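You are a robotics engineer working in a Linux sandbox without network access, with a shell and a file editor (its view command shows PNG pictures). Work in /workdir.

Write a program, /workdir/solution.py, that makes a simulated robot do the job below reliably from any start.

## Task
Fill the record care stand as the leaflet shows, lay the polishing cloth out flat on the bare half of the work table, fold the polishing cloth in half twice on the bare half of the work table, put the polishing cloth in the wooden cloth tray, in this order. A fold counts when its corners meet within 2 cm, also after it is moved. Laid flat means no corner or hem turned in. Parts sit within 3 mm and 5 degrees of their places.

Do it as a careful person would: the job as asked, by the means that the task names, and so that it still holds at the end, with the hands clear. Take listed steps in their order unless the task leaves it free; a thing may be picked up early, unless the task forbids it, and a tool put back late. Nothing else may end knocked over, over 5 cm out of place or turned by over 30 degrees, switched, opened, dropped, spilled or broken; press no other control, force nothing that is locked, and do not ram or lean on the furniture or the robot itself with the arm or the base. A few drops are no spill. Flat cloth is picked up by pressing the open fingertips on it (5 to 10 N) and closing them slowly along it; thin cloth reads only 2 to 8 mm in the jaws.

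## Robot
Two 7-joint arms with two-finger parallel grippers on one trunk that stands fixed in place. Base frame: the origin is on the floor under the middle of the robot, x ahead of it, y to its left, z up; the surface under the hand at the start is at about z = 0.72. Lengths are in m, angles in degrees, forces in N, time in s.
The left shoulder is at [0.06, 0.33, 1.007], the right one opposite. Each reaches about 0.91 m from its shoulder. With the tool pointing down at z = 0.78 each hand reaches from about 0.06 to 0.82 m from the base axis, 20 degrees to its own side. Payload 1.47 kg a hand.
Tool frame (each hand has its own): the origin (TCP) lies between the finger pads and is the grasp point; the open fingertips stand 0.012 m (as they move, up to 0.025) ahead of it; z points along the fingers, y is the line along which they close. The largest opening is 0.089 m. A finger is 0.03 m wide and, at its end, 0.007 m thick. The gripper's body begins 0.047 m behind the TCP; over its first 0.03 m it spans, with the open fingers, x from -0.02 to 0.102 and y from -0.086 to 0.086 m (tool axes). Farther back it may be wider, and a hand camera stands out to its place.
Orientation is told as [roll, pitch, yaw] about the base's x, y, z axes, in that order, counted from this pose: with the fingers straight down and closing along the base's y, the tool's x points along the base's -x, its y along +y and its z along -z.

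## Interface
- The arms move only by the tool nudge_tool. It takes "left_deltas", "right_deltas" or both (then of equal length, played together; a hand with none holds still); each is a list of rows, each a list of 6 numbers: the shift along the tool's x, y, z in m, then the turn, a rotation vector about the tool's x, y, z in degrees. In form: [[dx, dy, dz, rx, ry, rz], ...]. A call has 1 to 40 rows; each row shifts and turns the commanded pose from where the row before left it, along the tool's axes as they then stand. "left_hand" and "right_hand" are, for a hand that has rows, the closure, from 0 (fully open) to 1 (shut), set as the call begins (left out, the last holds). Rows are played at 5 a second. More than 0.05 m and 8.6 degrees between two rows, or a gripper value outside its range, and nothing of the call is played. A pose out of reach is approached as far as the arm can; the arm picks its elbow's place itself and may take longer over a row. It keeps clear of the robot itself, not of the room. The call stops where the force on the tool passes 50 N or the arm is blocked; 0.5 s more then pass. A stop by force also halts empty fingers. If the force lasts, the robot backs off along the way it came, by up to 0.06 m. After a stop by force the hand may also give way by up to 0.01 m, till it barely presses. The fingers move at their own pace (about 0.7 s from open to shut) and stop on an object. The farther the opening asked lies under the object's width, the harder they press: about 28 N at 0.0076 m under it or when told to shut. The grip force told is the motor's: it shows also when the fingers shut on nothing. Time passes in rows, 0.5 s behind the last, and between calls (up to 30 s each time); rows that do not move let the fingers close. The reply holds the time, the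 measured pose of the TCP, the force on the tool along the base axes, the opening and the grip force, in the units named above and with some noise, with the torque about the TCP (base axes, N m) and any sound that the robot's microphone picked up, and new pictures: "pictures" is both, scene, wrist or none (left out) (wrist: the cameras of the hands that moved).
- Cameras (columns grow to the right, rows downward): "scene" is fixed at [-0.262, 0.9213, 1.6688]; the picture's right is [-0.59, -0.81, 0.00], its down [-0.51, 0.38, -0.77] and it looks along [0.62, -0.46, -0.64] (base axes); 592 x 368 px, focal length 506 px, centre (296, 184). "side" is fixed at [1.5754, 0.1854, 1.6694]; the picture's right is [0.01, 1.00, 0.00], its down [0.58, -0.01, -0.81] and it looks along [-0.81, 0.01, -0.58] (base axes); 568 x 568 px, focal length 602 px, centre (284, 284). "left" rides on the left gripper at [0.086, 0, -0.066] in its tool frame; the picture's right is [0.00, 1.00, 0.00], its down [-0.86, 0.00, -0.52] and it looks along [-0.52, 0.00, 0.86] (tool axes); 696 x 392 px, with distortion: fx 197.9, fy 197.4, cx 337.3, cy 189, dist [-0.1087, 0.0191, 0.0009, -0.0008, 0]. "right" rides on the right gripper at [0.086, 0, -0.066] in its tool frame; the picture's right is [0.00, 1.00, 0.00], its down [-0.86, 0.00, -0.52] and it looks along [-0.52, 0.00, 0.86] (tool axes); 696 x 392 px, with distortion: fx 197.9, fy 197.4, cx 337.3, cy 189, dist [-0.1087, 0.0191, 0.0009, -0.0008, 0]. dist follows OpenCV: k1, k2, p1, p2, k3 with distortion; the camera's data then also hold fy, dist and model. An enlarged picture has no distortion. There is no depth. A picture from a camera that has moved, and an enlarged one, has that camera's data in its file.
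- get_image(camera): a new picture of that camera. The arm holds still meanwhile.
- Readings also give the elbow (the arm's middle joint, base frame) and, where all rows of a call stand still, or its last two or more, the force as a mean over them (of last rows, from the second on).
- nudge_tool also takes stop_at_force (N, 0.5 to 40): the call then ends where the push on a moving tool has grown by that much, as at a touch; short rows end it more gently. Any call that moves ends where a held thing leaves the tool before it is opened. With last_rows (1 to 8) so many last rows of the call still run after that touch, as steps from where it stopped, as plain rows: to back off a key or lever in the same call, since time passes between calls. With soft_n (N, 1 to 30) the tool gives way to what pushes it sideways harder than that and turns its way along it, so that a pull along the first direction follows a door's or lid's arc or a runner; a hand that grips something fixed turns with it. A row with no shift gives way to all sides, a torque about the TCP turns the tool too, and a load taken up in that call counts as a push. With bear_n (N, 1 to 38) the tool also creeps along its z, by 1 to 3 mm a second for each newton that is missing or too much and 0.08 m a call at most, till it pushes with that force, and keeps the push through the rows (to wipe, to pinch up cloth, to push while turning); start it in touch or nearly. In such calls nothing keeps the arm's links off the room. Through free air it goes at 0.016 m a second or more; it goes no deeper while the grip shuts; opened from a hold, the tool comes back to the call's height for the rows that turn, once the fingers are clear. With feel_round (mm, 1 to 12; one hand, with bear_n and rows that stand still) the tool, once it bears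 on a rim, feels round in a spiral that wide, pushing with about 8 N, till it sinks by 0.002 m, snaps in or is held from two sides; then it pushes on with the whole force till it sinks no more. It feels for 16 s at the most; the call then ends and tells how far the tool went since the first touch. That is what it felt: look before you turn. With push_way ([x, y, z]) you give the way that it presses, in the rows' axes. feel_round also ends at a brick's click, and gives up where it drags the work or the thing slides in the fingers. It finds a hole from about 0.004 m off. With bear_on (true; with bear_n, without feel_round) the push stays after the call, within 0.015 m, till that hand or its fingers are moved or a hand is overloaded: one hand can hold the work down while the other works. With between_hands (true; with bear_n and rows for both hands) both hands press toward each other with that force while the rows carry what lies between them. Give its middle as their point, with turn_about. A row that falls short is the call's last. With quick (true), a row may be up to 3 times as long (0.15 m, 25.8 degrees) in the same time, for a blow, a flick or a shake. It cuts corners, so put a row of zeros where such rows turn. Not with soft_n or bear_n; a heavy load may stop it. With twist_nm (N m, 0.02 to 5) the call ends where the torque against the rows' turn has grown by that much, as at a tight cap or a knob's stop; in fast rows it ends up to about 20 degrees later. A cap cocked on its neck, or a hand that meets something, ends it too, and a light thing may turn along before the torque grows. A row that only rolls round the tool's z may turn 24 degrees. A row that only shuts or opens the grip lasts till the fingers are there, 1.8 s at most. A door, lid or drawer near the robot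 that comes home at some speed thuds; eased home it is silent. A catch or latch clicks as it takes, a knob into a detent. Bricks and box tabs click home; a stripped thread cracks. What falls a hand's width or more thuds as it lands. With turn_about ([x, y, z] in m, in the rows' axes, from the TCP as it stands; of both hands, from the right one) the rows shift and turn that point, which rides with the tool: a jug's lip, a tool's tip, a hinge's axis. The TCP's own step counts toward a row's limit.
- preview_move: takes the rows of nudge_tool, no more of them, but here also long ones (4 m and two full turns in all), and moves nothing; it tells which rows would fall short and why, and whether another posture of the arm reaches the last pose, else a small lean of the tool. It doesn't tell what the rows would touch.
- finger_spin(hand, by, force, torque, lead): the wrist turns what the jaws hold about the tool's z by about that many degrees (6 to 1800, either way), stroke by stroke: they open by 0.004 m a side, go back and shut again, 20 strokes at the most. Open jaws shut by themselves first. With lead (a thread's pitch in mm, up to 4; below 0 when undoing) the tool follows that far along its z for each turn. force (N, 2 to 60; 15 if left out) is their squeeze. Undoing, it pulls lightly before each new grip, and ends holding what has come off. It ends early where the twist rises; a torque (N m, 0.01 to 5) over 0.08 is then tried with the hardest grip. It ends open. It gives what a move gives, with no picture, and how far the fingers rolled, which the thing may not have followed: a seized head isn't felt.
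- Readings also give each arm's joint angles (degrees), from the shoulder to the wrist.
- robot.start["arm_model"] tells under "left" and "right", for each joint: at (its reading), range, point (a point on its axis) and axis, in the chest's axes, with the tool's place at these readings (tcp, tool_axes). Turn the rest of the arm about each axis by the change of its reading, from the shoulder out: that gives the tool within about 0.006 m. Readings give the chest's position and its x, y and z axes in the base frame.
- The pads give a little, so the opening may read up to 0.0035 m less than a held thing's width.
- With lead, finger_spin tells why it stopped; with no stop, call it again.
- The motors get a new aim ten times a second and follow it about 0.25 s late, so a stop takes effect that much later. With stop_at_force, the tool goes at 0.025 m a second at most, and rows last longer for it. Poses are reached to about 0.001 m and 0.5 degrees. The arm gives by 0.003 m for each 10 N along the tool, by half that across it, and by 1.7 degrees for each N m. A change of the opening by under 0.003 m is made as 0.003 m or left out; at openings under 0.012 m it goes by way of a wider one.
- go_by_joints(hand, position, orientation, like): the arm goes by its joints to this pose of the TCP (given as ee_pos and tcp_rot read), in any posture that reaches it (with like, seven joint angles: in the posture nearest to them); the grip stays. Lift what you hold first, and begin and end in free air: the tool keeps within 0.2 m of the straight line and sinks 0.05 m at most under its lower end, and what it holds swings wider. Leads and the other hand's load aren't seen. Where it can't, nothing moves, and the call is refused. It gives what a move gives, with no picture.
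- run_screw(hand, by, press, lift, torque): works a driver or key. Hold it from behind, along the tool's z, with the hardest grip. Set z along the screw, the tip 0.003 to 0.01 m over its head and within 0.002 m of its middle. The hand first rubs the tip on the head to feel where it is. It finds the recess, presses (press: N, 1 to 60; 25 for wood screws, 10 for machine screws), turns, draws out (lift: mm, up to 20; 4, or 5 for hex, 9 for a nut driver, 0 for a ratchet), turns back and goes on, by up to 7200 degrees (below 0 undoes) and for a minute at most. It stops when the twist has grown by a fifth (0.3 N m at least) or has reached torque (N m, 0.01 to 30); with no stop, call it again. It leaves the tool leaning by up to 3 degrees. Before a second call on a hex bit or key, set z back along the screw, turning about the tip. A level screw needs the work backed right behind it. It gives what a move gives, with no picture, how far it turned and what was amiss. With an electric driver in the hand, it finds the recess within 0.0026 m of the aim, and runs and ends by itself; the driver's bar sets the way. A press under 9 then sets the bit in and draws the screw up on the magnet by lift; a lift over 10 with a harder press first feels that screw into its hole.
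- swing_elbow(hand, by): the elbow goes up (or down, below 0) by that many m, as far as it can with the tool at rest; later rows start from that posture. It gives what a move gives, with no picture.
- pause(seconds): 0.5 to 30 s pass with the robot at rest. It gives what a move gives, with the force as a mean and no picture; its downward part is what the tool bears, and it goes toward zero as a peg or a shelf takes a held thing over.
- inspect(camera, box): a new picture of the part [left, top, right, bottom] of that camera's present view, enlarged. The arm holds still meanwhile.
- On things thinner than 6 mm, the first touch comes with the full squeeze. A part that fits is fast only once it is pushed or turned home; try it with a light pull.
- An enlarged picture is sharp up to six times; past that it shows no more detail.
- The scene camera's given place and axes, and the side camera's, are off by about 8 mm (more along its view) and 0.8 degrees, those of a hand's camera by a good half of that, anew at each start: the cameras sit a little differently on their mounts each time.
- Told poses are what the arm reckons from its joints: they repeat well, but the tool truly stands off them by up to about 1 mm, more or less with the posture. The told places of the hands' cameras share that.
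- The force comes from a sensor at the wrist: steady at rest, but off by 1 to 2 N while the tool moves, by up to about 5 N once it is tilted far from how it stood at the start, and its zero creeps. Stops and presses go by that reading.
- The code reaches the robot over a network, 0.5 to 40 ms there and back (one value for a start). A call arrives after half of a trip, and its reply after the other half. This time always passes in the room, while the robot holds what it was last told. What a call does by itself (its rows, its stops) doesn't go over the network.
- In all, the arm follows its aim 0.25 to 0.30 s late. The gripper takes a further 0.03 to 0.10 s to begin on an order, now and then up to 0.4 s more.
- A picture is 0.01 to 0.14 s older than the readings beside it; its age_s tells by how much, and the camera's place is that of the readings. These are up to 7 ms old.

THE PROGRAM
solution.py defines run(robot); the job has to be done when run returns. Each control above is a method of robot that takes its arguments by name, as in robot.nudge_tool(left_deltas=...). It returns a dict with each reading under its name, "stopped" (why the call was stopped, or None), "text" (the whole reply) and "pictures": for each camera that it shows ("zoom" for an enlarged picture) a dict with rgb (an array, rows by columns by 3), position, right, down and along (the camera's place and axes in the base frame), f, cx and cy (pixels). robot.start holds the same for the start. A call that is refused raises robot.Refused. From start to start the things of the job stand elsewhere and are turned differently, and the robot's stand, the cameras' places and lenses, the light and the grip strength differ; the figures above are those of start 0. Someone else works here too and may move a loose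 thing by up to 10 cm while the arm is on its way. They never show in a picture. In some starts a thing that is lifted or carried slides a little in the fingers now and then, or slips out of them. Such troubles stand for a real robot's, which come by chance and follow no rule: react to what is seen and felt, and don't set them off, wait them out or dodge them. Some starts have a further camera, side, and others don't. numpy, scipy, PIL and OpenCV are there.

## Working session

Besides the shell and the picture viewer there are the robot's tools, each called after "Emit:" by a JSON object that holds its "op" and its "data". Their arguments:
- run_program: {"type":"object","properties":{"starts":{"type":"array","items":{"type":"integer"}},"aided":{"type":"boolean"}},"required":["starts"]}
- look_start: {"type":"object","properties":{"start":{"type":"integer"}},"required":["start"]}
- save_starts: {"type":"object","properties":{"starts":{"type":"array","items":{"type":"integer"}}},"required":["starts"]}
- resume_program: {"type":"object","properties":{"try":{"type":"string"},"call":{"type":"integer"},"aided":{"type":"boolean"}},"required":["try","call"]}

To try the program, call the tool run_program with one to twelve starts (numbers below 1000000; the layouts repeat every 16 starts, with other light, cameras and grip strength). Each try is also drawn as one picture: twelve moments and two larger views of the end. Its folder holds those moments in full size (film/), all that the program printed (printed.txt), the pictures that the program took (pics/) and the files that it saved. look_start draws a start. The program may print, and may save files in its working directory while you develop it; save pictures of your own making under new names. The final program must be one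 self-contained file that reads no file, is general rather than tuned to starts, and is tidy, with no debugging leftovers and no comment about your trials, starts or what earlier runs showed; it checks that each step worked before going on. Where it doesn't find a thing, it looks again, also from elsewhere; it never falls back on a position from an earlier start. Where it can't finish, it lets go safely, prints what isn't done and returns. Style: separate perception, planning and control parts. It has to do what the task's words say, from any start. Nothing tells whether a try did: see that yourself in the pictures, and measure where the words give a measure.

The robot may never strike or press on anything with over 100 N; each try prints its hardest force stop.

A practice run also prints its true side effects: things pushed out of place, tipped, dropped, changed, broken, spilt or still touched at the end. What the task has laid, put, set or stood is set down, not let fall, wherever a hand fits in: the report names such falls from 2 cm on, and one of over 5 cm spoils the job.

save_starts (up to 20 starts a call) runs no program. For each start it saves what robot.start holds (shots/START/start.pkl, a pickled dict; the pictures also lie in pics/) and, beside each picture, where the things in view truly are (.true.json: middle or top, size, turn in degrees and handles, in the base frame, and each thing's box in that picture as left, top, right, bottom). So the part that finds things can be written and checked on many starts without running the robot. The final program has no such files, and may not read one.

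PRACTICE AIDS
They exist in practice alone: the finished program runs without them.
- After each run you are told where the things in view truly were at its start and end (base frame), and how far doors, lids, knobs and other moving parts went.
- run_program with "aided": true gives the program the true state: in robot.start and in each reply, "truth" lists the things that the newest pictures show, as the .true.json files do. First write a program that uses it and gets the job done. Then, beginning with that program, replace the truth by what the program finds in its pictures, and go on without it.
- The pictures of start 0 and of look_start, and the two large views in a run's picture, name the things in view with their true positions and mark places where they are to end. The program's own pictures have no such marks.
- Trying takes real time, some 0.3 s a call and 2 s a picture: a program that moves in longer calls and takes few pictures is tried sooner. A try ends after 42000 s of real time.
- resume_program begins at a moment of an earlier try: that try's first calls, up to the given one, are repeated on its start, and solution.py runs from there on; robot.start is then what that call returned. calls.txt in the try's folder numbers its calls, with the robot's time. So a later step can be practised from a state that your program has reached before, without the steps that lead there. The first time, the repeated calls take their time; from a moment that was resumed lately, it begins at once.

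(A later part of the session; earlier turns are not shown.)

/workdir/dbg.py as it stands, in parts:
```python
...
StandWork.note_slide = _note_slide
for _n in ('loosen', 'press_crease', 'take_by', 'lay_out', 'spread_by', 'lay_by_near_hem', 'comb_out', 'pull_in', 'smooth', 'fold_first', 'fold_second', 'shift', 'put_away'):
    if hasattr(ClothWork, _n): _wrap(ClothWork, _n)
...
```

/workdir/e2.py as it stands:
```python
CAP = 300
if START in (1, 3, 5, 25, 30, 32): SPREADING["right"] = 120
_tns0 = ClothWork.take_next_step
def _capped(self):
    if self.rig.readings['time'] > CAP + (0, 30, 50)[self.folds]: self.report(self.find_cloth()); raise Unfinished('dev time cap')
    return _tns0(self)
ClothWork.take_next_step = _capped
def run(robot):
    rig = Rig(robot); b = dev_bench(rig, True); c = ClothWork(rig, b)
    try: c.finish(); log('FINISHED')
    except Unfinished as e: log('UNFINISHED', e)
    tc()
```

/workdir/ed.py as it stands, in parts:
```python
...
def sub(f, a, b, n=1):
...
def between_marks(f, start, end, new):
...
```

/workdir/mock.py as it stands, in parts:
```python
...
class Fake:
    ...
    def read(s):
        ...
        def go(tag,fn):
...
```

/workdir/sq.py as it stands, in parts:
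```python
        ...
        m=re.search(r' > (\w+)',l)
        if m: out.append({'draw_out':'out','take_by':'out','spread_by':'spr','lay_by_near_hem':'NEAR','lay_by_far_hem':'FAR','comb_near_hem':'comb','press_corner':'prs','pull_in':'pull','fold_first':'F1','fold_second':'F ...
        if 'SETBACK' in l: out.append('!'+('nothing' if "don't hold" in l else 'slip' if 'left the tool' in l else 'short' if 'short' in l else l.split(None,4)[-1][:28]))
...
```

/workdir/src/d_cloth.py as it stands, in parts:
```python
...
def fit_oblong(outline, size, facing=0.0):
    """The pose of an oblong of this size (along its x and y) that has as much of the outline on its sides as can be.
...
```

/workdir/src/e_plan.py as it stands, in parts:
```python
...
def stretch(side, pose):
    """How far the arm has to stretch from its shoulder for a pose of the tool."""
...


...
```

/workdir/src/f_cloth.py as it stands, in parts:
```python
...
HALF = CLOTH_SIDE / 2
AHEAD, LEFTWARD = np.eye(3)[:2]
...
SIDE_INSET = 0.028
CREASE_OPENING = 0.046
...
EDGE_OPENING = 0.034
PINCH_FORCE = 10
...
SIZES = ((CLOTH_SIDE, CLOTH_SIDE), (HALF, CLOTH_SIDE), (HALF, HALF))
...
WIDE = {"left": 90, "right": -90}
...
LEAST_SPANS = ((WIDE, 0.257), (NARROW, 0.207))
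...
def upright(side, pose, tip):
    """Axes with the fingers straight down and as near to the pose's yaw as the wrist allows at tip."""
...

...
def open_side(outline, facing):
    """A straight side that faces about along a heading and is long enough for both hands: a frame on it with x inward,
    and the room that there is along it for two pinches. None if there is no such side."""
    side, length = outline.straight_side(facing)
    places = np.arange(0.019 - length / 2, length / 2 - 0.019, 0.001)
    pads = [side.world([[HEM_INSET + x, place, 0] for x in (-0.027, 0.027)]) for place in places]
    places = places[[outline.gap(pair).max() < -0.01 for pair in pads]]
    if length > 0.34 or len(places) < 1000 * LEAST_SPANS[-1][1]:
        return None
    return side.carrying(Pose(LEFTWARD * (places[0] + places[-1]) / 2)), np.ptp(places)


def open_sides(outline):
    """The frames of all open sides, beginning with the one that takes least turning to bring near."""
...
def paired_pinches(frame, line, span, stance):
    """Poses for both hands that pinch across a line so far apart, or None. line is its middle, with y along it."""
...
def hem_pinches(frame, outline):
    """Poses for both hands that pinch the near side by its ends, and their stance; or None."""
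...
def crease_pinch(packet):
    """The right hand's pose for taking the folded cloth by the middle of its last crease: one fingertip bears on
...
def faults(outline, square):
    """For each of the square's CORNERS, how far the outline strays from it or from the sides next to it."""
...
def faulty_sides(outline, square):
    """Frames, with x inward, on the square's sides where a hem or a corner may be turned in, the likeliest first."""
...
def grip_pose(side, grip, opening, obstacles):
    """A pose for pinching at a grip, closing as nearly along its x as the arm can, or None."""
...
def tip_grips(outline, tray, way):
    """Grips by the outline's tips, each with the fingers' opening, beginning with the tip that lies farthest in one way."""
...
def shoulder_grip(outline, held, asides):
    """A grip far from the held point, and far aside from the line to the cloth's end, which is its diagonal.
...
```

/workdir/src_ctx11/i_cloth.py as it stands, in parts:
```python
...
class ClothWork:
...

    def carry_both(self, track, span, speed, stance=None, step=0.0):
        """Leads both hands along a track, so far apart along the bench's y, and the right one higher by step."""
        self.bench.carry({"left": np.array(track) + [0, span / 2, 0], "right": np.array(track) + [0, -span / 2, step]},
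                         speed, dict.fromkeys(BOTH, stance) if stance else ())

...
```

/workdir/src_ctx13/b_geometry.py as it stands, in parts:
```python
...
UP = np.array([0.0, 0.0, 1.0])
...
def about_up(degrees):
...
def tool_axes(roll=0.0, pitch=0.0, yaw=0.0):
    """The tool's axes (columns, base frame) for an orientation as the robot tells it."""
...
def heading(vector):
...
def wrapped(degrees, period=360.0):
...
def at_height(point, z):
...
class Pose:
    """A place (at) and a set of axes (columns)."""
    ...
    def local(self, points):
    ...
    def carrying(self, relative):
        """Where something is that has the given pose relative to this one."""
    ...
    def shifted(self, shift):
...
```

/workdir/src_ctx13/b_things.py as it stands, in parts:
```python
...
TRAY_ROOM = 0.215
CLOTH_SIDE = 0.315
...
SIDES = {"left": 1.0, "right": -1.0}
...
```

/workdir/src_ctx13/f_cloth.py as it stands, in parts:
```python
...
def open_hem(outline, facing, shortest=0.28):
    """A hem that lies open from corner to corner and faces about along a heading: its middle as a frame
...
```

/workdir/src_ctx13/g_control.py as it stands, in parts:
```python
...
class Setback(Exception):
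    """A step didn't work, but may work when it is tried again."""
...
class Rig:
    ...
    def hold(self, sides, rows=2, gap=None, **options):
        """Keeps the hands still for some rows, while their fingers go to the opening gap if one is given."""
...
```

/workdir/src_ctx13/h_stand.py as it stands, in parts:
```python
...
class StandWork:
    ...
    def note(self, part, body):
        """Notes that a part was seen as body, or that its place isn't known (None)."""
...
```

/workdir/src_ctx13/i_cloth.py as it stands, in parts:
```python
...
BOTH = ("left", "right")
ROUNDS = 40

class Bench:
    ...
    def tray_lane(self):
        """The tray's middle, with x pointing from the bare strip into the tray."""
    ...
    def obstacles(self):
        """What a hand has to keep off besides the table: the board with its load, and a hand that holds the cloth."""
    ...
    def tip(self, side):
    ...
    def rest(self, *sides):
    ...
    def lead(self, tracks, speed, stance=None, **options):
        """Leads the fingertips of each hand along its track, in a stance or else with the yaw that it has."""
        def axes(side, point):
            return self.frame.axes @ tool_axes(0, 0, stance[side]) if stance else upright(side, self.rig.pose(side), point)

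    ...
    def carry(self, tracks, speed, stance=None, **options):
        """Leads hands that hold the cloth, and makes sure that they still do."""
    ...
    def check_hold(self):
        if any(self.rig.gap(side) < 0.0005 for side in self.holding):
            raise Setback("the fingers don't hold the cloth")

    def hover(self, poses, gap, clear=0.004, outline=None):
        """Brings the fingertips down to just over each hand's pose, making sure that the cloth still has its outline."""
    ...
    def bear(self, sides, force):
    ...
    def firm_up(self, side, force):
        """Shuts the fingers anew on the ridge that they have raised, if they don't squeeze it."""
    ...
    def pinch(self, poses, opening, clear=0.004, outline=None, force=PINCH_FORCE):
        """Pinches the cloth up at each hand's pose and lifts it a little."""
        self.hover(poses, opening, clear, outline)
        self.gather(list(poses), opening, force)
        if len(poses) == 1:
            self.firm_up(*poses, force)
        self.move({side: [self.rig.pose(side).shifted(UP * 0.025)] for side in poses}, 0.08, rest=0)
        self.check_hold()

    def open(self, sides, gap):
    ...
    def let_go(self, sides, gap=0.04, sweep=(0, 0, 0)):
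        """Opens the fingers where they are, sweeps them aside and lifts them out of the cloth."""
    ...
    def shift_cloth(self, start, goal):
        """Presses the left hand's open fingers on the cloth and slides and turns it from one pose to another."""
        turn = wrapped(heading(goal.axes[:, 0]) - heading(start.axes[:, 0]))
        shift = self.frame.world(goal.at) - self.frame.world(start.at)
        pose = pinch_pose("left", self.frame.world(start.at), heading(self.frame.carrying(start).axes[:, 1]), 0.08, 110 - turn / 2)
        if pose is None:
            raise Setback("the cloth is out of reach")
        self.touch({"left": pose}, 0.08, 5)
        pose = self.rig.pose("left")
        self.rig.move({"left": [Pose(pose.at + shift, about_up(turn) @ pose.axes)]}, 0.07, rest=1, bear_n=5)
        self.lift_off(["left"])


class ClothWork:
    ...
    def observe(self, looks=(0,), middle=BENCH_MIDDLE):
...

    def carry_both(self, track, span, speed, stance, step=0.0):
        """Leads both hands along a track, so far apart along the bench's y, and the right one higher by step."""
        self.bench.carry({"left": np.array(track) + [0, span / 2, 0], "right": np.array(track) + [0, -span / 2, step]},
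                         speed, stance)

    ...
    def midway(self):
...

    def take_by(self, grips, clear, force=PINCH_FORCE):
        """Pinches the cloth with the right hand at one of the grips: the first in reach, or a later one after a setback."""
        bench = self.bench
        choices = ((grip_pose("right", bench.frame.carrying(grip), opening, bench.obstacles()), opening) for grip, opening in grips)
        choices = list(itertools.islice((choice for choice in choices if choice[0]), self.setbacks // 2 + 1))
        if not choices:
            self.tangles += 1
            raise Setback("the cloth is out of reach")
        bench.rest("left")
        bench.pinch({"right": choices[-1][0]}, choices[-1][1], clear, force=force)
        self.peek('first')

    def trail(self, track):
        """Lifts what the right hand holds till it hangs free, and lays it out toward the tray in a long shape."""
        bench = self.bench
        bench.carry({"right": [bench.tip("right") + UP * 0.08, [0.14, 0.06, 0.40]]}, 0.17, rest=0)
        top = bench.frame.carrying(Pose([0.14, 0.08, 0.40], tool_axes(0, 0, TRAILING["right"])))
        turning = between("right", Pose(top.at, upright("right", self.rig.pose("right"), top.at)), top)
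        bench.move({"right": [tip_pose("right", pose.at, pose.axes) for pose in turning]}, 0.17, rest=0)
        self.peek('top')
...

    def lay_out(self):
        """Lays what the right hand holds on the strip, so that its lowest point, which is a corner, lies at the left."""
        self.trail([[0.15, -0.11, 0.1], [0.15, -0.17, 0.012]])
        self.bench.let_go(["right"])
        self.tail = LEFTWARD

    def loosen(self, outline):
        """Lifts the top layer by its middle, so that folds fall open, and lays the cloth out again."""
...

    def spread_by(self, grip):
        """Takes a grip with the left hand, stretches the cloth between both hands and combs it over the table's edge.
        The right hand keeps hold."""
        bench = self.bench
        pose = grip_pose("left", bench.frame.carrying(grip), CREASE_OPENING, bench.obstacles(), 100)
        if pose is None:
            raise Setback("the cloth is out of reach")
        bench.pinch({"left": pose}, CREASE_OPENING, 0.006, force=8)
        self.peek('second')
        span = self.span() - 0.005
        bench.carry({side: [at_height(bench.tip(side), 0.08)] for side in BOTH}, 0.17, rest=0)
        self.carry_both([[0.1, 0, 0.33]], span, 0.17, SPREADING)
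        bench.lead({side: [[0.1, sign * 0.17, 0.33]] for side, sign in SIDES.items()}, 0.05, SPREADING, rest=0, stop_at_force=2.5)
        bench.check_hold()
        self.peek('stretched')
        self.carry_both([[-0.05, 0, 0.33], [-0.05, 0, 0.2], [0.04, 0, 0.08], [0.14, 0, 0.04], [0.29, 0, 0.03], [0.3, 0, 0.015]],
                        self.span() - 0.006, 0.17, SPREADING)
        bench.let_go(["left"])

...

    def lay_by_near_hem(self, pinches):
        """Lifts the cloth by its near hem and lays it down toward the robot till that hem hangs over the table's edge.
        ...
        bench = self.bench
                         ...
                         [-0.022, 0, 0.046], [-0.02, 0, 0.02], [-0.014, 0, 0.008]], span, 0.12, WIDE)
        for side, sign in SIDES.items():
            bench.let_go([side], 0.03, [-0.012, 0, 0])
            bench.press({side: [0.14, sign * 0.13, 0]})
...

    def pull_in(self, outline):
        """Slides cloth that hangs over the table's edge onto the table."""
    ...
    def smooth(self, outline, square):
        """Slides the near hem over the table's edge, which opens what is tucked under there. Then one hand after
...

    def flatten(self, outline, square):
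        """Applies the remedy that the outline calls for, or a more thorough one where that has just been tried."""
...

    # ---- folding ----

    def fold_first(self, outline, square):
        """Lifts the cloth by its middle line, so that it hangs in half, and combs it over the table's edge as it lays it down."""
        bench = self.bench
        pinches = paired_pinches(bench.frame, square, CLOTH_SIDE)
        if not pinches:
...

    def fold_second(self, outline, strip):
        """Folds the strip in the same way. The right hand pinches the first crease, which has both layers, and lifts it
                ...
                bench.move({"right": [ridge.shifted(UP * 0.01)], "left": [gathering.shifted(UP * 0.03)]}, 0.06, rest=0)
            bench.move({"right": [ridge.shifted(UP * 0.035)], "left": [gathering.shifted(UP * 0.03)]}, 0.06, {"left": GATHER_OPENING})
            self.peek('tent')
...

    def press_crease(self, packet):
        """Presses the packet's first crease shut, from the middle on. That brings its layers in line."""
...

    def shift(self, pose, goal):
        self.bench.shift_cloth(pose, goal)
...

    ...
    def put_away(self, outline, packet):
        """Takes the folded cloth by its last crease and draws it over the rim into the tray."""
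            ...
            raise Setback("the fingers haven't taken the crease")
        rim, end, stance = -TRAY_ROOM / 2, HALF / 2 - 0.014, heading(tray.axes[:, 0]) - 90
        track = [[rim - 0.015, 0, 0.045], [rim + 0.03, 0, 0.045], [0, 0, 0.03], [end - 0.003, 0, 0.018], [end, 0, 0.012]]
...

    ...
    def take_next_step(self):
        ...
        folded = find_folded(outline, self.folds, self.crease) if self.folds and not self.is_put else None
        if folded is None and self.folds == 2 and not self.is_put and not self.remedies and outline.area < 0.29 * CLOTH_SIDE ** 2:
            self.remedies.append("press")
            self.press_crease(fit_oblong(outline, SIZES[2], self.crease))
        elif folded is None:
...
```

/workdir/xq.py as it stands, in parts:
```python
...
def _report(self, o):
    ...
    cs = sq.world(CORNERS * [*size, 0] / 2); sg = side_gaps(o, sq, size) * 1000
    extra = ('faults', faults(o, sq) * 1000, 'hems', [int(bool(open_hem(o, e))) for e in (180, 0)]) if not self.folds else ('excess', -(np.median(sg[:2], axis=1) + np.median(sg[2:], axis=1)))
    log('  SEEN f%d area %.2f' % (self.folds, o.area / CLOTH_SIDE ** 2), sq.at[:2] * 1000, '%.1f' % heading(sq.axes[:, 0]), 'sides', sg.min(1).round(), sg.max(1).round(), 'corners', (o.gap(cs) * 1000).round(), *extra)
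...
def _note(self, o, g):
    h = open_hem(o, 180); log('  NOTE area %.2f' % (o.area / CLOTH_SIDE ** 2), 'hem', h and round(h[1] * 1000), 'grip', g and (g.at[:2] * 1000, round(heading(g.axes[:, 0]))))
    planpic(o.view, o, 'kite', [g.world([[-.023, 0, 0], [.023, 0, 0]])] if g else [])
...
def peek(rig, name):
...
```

View /workdir/v/a.png

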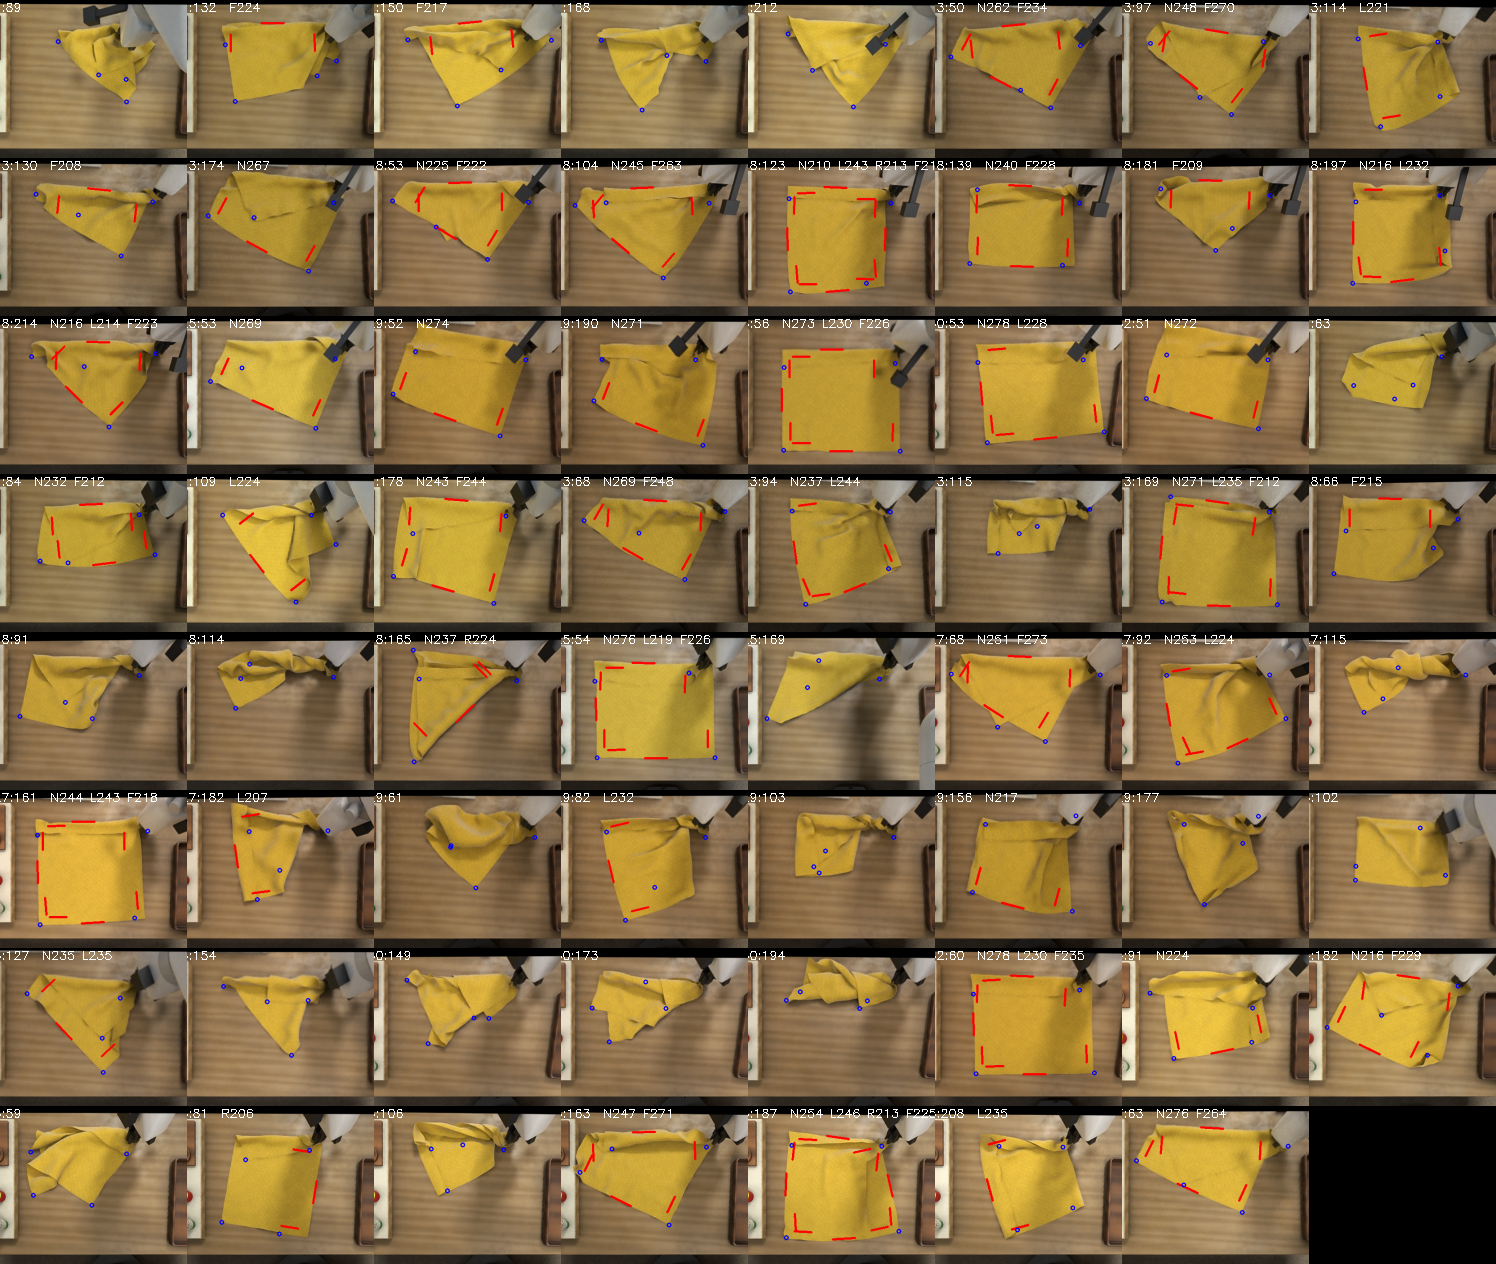

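```bash
cd /workdir && cat > p2.py <<'E'
from ed import *
sub(F,'''    if length > 0.34 or len(places) < 1000 * LEAST_SPANS[-1][1]:
''','''    if length > 0.34 or len(places) < 1000 * LEAST_SPANS[-1][1] or np.abs(places).max() < length / 2 - 0.03:
''')
sub(I,'ROUNDS = 40','ROUNDS = 60')
sub(I,'''        if any(self.rig.gap(side) < 0.0005 for side in self.holding):''','''        if any(self.rig.gap(side) < 0.00015 for side in self.holding):''')
sub(I,'''        if len(poses) == 1:
            self.firm_up(*poses, force)''','''        if list(poses) == ["left"]:
            self.firm_up("left", force)''')
sub(I,'0.08, 110 - turn / 2)','0.08, 175 - turn / 2)')
between_marks(I,'    def take_by(','    def lay_out(','''    def take_by(self, grips, clear, force=PINCH_FORCE):
        """Pinches the cloth with the right hand at one of the grips: the first in reach, or a later one after a setback."""
        bench = self.bench
        choices = ((grip_pose("right", bench.frame.carrying(grip), opening, bench.obstacles()), opening) for grip, opening in grips)
        choices = list(itertools.islice((choice for choice in choices if choice[0]), self.setbacks + 1))
        if not choices:
            self.tangles += 1
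            raise Setback("the cloth is out of reach")
        bench.rest("left")
        bench.pinch({"right": choices[-1][0]}, choices[-1][1], clear, force=force)
        self.peek('first')

    def trail(self, track):
        """Lifts what the right hand holds till it hangs free, and lays it out toward the tray in a long shape."""
        self.bench.carry({"right": [self.bench.tip("right") + UP * 0.08, [0.14, 0.06, 0.40], [0.14, 0.08, 0.40], [0.14, 0.02, 0.34], *track]}, 0.17)

''')
between_marks(I,'    def spread_by(','    def lay_by_near_hem(','''    def stretch(self, stance=None):
        """Draws the hands apart till the cloth between them is taut. Returns the span at which they can carry it."""
        middle = self.midway()
        self.bench.lead({side: [middle + sign * 0.17 * LEFTWARD] for side, sign in SIDES.items()}, 0.05, stance, rest=0, stop_at_force=2.5)
        self.bench.check_hold()
        return self.span() - 0.006

    def spread_by(self, grip):
        """Takes a grip with the left hand, stretches the cloth between both hands and combs it over the table's edge.
        The right hand keeps hold."""
        bench = self.bench
        pose = grip_pose("left", bench.frame.carrying(grip), CREASE_OPENING, bench.obstacles())
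        if pose is None:
            raise Setback("the cloth is out of reach")
        bench.pinch({"left": pose}, CREASE_OPENING, 0.006, force=8)
        self.peek('second')
        span = self.span() - 0.005
        bench.carry({side: [at_height(bench.tip(side), 0.1), [0.1, sign * span / 2, 0.33]] for side, sign in SIDES.items()},
                    0.17, {"left": WIDE["left"]})
        self.carry_both([[-0.05, 0, 0.33], [-0.05, 0, 0.2], [0.04, 0, 0.08], [0.14, 0, 0.04], [0.29, 0, 0.03], [0.3, 0, 0.015]],
                        self.stretch(), 0.17)
        bench.let_go(["left"])

    def spread(self, outline):
        """Opens the cloth out, so that a hem lies open on its near side."""
        bench = self.bench
        self.take_by(tip_grips(self.observe((0, 1), outline.middle), bench.tray_lane(), self.tail), 0.007)
        self.tail = -AHEAD
        self.trail([[0.15, -0.2, 0.1], [0.15, -0.31, 0.05]])
        outline = self.observe()
        grip = shoulder_grip(outline, bench.tip("right"), range(-45, 46))
        self.note(outline, grip)
        if grip is None:
            self.tangles += 1
            bench.rest("left")
            self.lay_out()
            return
        self.tangles = 0
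        self.spread_by(grip)
        outline = self.observe()
        grip = None if open_side(outline, 180) else shoulder_grip(outline, bench.tip("right"), range(10, 70))
        self.note(outline, grip)
        if grip is not None:
            self.spread_by(grip)
        bench.let_go(["right"])

    def turn_over(self, pinches, stance):
        """Lifts the cloth by its near hem and lays it on its other face, combing it over the table's edge."""
        self.bench.pinch(pinches, CREASE_OPENING)
        self.carry_both([at_height(self.midway(), 0.06), [0.1, 0, 0.26], [-0.05, 0, 0.26], [-0.05, 0, 0.15], [0.04, 0, 0.06],
                         [0.27, 0, 0.025], [0.285, 0, 0.015]], self.span() - 0.002, 0.15, stance)
        self.bench.let_go(BOTH)

''')
between_marks(I,'    def lay_by_near_hem(','        for side, sign in SIDES.items():\n            bench.let_go([side], 0.03','''    def lay_by_near_hem(self, pinches, stance):
        """Lifts the cloth by its near hem and lays it down toward the robot till that hem hangs over the table's edge.
        One hand after the other lets go and presses on the far part, and then both draw the hem back over the edge."""
        bench = self.bench
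        bench.pinch(pinches, CREASE_OPENING, force=8)
        self.peek('hem')
        span = self.span() - 0.002
        self.carry_both([self.midway() + [0.01, 0, 0.03], [0.2, 0, 0.2], [0.28, 0, 0.25]], span, 0.15, stance)
        if span < 0.25:
            span = self.stretch(stance)
        self.carry_both([[0.315, 0, 0.25]], span, 0.15, stance)
        self.carry_both([[0.31, 0, 0.232], [0.27, 0, 0.222], [0.23, 0, 0.207], [0.19, 0, 0.18], [0.08, 0, 0.075], [0.02, 0, 0.05],
                         [-0.022, 0, 0.046], [-0.02, 0, 0.02], [-0.014, 0, 0.008]], span, 0.12, stance)
''')
between_marks(I,'    def flatten(','    # ---- folding','''    def bring_near(self, outline, side):
        """Turns and shifts the cloth so that a side of it lies along the table's edge. The far side takes two such turns."""
        if abs(heading(side.axes[:, 0])) > 125:
            side = Pose(outline.centre, side.axes @ about_up(90)).carrying(Pose(-HALF * AHEAD))
        turn = -heading(side.axes[:, 0])
        self.bench.shift_cloth(Pose(outline.centre, side.axes), Pose(side.local(outline.centre) + 0.025 * AHEAD))
        self.remedies = [(remedy, way + turn) for remedy, way in self.remedies]

    def has_tried(self, remedy, side):
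        return any(name == remedy and abs(wrapped(way - heading(side.axes[:, 0]))) < 45 for name, way in self.remedies)

    def flatten(self, outline, square):
        """Treats the next side that calls for it: by smoothing if the cloth is nearly square, else by lifting it there.
        When all have been treated, it goes on with the other face of a nearly square cloth, or else spreads it anew."""
        is_square = faults(outline, square).max() < 0.045
        remedy, sides = ("smooth", faulty_sides(outline, square)) if is_square else ("lift", open_sides(outline))
        sides = [side for side in sides if not self.has_tried(remedy, side)]
        pinches, latest = hem_pinches(self.bench.frame, outline), [name for name, _ in self.remedies[-3:]]
        if outline.points[:, 0].min() < 0.001 and "pull" not in latest:
            self.remedies.append(("pull", 0))
            self.pull_in(outline)
        elif sides and is_square and abs(heading(sides[0].axes[:, 0])) < 12:
            self.remedies.append(("smooth", 0))
            self.smooth(outline, square)
        elif sides and not is_square and abs(heading(sides[0].axes[:, 0])) < 45 and pinches:
            self.lay_by_near_hem(*pinches)
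            self.remedies = [tried for tried in self.remedies if tried[0] != "smooth"] + [("lift", 0)]
        elif sides and latest.count("turn") < 3:
            self.remedies.append(("turn", 0))
            self.bring_near(outline, sides[0])
        elif is_square and pinches and self.remedies[:1] and self.remedies[0][0] != "over":
            self.turn_over(*pinches)
            self.remedies = [("over", 0)]
        elif self.tangles > 1:
            self.remedies = []
            self.loosen(outline)
        else:
            self.remedies = []
            self.spread(outline)
            self.remedies = [("lift", 180)]

''')
sub(I,'''        def axes(side, point):
            return self.frame.axes @ tool_axes(0, 0, stance[side]) if stance else upright(side, self.rig.pose(side), point)''','''        def axes(side, point):
            return self.frame.axes @ tool_axes(0, 0, stance[side]) if side in (stance or ()) else upright(side, self.rig.pose(side), point)''')
sub(I,'def carry_both(self, track, span, speed, stance, step=0.0)','def carry_both(self, track, span, speed, stance=None, step=0.0)')
sub(I,'paired_pinches(bench.frame, square, CLOTH_SIDE)','paired_pinches(bench.frame, square, CLOTH_SIDE - 2 * SIDE_INSET, WIDE)')
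sub(I,'ridge.shifted(UP * 0.035)','ridge.shifted(UP * 0.03)')
between_marks(I,'    def press_crease(','    def shift(','''    def take_crease(self, outline, packet):
        """Takes the twice folded cloth with the right hand by the middle of its last crease."""
        bench = self.bench
        bench.rest("left")
        bench.hover({"right": bench.frame.carrying(crease_pinch(packet))}, EDGE_OPENING, 0.005, outline)
        bench.bear(["right"], 5)
        bench.holding.add("right")
        for gap in (EDGE_OPENING - 0.012, 0.0):
            self.rig.hold(["right"], 2, gap, bear_n=5)
        self.peek('taken')
        if not 0.0013 < self.rig.gap("right") < 0.008:
            bench.let_go(["right"], EDGE_OPENING)
            raise Setback("the fingers haven't taken the crease")

    def settle(self, outline, packet):
        """Lets the twice folded cloth hang by its last crease and combs it once more, which brings its layers in line."""
        self.take_crease(outline, packet)
        lane = self.bench.tip("right") * LEFTWARD
        track = lane + [[0.12, 0, 0.11], [0.05, 0, 0.16], [-0.04, 0, 0.16], [-0.04, 0, 0.07], [0.0, 0, 0.045], [0.1, 0, 0.025], [0.19, 0, 0.008]]
        self.bench.carry({"right": [self.bench.tip("right") + UP * 0.03, *track]}, 0.12, {"right": WIDE["right"]})
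        self.remedies.append(("settle", 0))
        self.bench.let_go(["right"], 0.024)

''')
between_marks(I,'''        bench.rest("left")
        bench.hover({"right": bench.frame.carrying(crease_pinch(packet))}, EDGE_OPENING, 0.005, outline)
        bench.bear(["right"], 5)
        bench.holding.add("right")
        for gap in (EDGE_OPENING - 0.012, 0.0):
            self.rig.hold(["right"], 2, gap, bear_n=5)
        self.peek('taken')
        if not 0.0013 < self.rig.gap("right") < 0.008:
            bench.let_go(["right"], EDGE_OPENING)
            raise Setback("the fingers haven't taken the crease")
        rim, end''','        rim, end','        self.take_crease(outline, packet)\n')
sub(I,'''        if folded is None and self.folds == 2 and not self.is_put and not self.remedies and outline.area < 0.29 * CLOTH_SIDE ** 2:
            self.remedies.append("press")
            self.press_crease(fit_oblong(outline, SIZES[2], self.crease))''','''        if self.folds == 2 and not self.remedies and outline.area < 0.29 * CLOTH_SIDE ** 2:
            self.settle(outline, fit_oblong(outline, SIZES[2], self.crease))''')
sub('dbg.py',"'loosen', 'press_crease',","'loosen', 'settle', 'bring_near', 'turn_over',")
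sub('xq.py',"[int(bool(open_hem(o, e))) for e in (180, 0)]","[(lambda r: r and (round(heading(r[0].axes[:, 0])), round(r[1] * 1000)))(open_side(o, e)) for e in (180, 90, -90, 0)], [(n, round(w)) for n, w in self.remedies]")
sub('xq.py',"h = open_hem(o, 180)","h = open_side(o, 180)")
sub('sq.py',"'fold_first':'F1'","'bring_near':'turn','fold_first':'F1'")
E
python p2.py && sed -i '/^if START in (1, 3/d; s/^CAP = 300/CAP = 380/; s/(0, 30, 50)/(0, 90, 200)/' e2.py && python build.py xp.py xq.py e2.py && sed -n '/def put_away/,/# ---- the order/p' src/i_cloth.py && python - <<'E'
s=open('/workdir/mock.py').read()
i=s.index("        seq[:]=")
s=s[:i]+'''        seq[:]=[(13,18),(13,34),(13,50)]; go('spread',lambda:c.spread(O[13,18])); print(seq)
        go('loosen',lambda:c.loosen(O[3,153]))
        for k in [(3,56),(18,123),(18,104),(13,50)]:
            h=hem_pinches(b.frame,O[k])
            if h: go('near%d'%k[1],lambda:c.lay_by_near_hem(*h))
            else: go('bring%d'%k[1],lambda:c.bring_near(O[k],open_sides(O[k])[0]))
        for i,sd in enumerate(open_sides(O[18,123])): go('bringS%d'%i,lambda:c.bring_near(O[18,123],sd))
        go('smooth',lambda:c.smooth(O[18,178],sq))
        go('over',lambda:c.turn_over(*hem_pinches(b.frame,O[18,178])))
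        go('fold1',lambda:c.fold_first(O[18,178],sq))
        go('shift',lambda:c.shift(Pose([.08,0,0]),Pose([HALF+.018,-.04,0],about_up(-90))))
        go('fold2',lambda:c.fold_second(O[18,178],Pose([HALF+.018,-.04,0],about_up(-90))))
        go('settle',lambda:c.settle(O[18,178],Pose([.095,-.04,0])))
        go('shift2',lambda:c.shift(Pose([.13,-.04,0]),b.tray_lane().carrying(Pose([-(TRAY_ROOM+HALF)/2-.04,0,0]))))
        go('away',lambda:c.put_away(O[18,178],b.tray_lane().carrying(Pose([-(TRAY_ROOM+HALF)/2-.04,0,0]))))
'''
open('/workdir/mock.py','w').write(s)
E
python mock.py
```

```text
2431 lines
    def put_away(self, outline, packet):
        """Takes the folded cloth by its last crease and draws it over the rim into the tray."""
        bench, tray = self.bench, self.bench.tray_lane()
        self.take_crease(outline, packet)
        rim, end, stance = -TRAY_ROOM / 2, HALF / 2 - 0.014, heading(tray.axes[:, 0]) - 90
        track = [[rim - 0.015, 0, 0.045], [rim + 0.03, 0, 0.045], [0, 0, 0.03], [end - 0.003, 0, 0.018], [end, 0, 0.012]]
        bench.carry({"right": [bench.tip("right") + 0.012 * packet.axes[:, 0] + UP * 0.025, *tray.world(track)]}, 0.08, {"right": stance})
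        self.is_put = True
        bench.let_go(["right"], 0.024)

    # ---- the order of things ----
(0.47, 0.48)
  spread    68s stretch 0.635 turn  18..112 lean 38 room  57 | look  4s room 104
[]
  loosen    25s stretch 0.619 turn  19..141 lean 37 room 9000 | look  4s room 9000
  near56    44s stretch 0.631 turn  20..133 lean 32 room  35 | look  5s room  40
  near123   53s stretch 0.631 turn  19..309 lean 27 room  35 | look  5s room  40
  bring104  12s stretch 0.597 turn  20..200 lean  3 room 9000 | look  6s room 9000
  near50    44s stretch 0.635 turn  19..153 lean 32 room  34 | look  5s room  40
  bringS0   12s stretch 0.596 turn  20..200 lean  3 room 9000 | look  6s room 9000
  bringS1   12s stretch 0.595 turn  20..198 lean  3 room 9000 | look  6s room 9000
  bringS2   17s stretch 0.597 turn  20..285 lean  3 room 9000 | look  6s room 9000
  bringS3   12s stretch 0.595 turn  20..197 lean  3 room 9000 | look  6s room 9000
  smooth    27s stretch 0.629 turn  20..129 lean 24 room  40 | look  5s room  97
  over      23s stretch 0.625 turn  20..134 lean 18 room  37 | look  5s room  48
  fold1     26s stretch 0.628 turn  20..133 lean  3 room  38 | look  5s room  38
  shift     14s stretch 0.595 turn  20..200 lean  3 room 9000 | look  4s room 9000
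  fold2     65s stretch 0.629 turn  20..315 lean  3 room  -1 | look  9s room 160
  settle    22s stretch 0.666 turn  19..140 lean  9 room 9000 | look  4s room 9000
  shift2    14s stretch 0.596 turn  20..202 lean  3 room 9000 | look  4s room 9000
  away      20s stretch 0.588 turn  19..207 lean  4 room 9000 | look  6s room 9000
(0.47, 0.38)
  spread    69s stretch 0.635 turn  26..120 lean 24 room  57 | look  4s room  98
[]
  loosen    25s stretch 0.626 turn  27..133 lean 26 room 9000 | look  4s room 9000
  near56    43s stretch 0.631 turn  28..123 lean 22 room  35 | look  5s room  40
  near123   53s stretch 0.631 turn  28..299 lean 20 room  35 | look  5s room  40
  bring104  12s stretch 0.630 turn  29..209 lean  3 room 9000 | look  6s room 9000
  near50    43s stretch 0.631 turn  28..146 lean 22 room  29 | look  5s room  40
  bringS0   12s stretch 0.629 turn  29..208 lean  3 room 9000 | look  6s room 9000
  bringS1   12s stretch 0.628 turn  28..207 lean  3 room 9000 | look  6s room 9000
  bringS2   17s stretch 0.630 turn  29..293 lean  3 room 9000 | look  6s room 9000
  bringS3   12s stretch 0.628 turn  29..205 lean  3 room 9000 | look  6s room 9000
  smooth    27s stretch 0.628 turn  28..120 lean 13 room  40 | look  5s room  96
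  over      23s stretch 0.633 turn  28..125 lean  8 room  37 | look  5s room  41
  fold1     26s stretch 0.627 turn  28..124 lean  3 room  38 | look  5s room  38
  shift     14s stretch 0.628 turn  29..210 lean  3 room 9000 | look  4s room 9000
  fold2     66s stretch 0.630 turn  29..306 lean  3 room  -1 | look  9s room 160
  settle    22s stretch 0.621 turn  27..133 lean  4 room 9000 | look  4s room 9000
  shift2    14s stretch 0.629 turn  29..211 lean  3 room 9000 | look  4s room 9000
  away      21s stretch 0.621 turn  27..198 lean  4 room 9000 | look  6s room 9000
(0.32, 0.38)
  spread    68s stretch 0.627 turn  34..127 lean 15 room  56 | look  3s room 107
[]
  loosen    24s stretch 0.629 turn  35..139 lean  6 room 9000 | look  4s room 9000
  near56    43s stretch 0.600 turn  36..137 lean  3 room  35 | look  5s room  40
  near123   53s stretch 0.586 turn  35..312 lean  3 room  35 | look  5s room  40
  bring104  12s stretch 0.521 turn  36..218 lean  3 room 9000 | look  6s room 9000
  near50    43s stretch 0.600 turn  35..154 lean  3 room  29 | look  5s room  40
  bringS0   12s stretch 0.521 turn  36..215 lean  3 room 9000 | look  6s room 9000
  bringS1   12s stretch 0.519 turn  36..214 lean  3 room 9000 | look  6s room 9000
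  bringS2   17s stretch 0.522 turn  36..300 lean  3 room 9000 | look  6s room 9000
  bringS3   12s stretch 0.519 turn  36..212 lean  3 room 9000 | look  6s room 9000
  smooth    26s stretch 0.543 turn  36..131 lean  3 room  40 | look  5s room  97
  over      23s stretch 0.528 turn  36..140 lean  3 room  37 | look  5s room  37
  fold1     25s stretch 0.518 turn  36..139 lean  3 room  38 | look  5s room  38
  shift     14s stretch 0.520 turn  36..219 lean  3 room 9000 | look  4s room 9000
  fold2     66s stretch 0.521 turn  36..321 lean  3 room  -1 | look  9s room 160
  settle    21s stretch 0.514 turn  35..147 lean  4 room 9000 | look  4s room 9000
  shift2    14s stretch 0.521 turn  36..219 lean  3 room 9000 | look  4s room 151
  away      21s stretch 0.514 turn  35..204 lean  4 room 9000 | look  6s room 9000
(0.32, 0.53)
  spread    67s stretch 0.625 turn  17..114 lean 25 room  56 | look  4s room 107
[]
  loosen    24s stretch 0.625 turn  18..149 lean 25 room 158 | look  4s room 9000
  near56    44s stretch 0.632 turn  19..150 lean  8 room  35 | look  5s room  40
  near123   53s stretch 0.631 turn  19..327 lean  5 room  35 | look  5s room  40
  bring104  12s stretch 0.469 turn  20..201 lean  3 room 9000 | look  6s room 9000
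  near50    44s stretch 0.632 turn  19..165 lean  8 room  29 | look  5s room  40
  bringS0   12s stretch 0.469 turn  20..199 lean  3 room 9000 | look  6s room 9000
  bringS1   12s stretch 0.467 turn  19..198 lean  3 room 9000 | look  6s room 9000
  bringS2   17s stretch 0.469 turn  20..284 lean  3 room 9000 | look  6s room 9000
  bringS3   12s stretch 0.467 turn  20..196 lean  3 room 9000 | look  6s room 9000
  smooth    27s stretch 0.611 turn  19..144 lean  3 room  40 | look  5s room  97
  over      23s stretch 0.604 turn  19..152 lean  3 room  37 | look  5s room  37
  fold1     26s stretch 0.542 turn  19..151 lean  3 room  38 | look  5s room  38
  shift     14s stretch 0.468 turn  20..201 lean  3 room 9000 | look  4s room 9000
  fold2     65s stretch 0.548 turn  20..332 lean  3 room  -1 | look  9s room 160
  settle    21s stretch 0.592 turn  18..156 lean  4 room 9000 | look  4s room 9000
  shift2    14s stretch 0.468 turn  20..204 lean  3 room 9000 | look  4s room 9000
  away      20s stretch 0.465 turn  18..220 lean  4 room 9000 | look  6s room 9000
```

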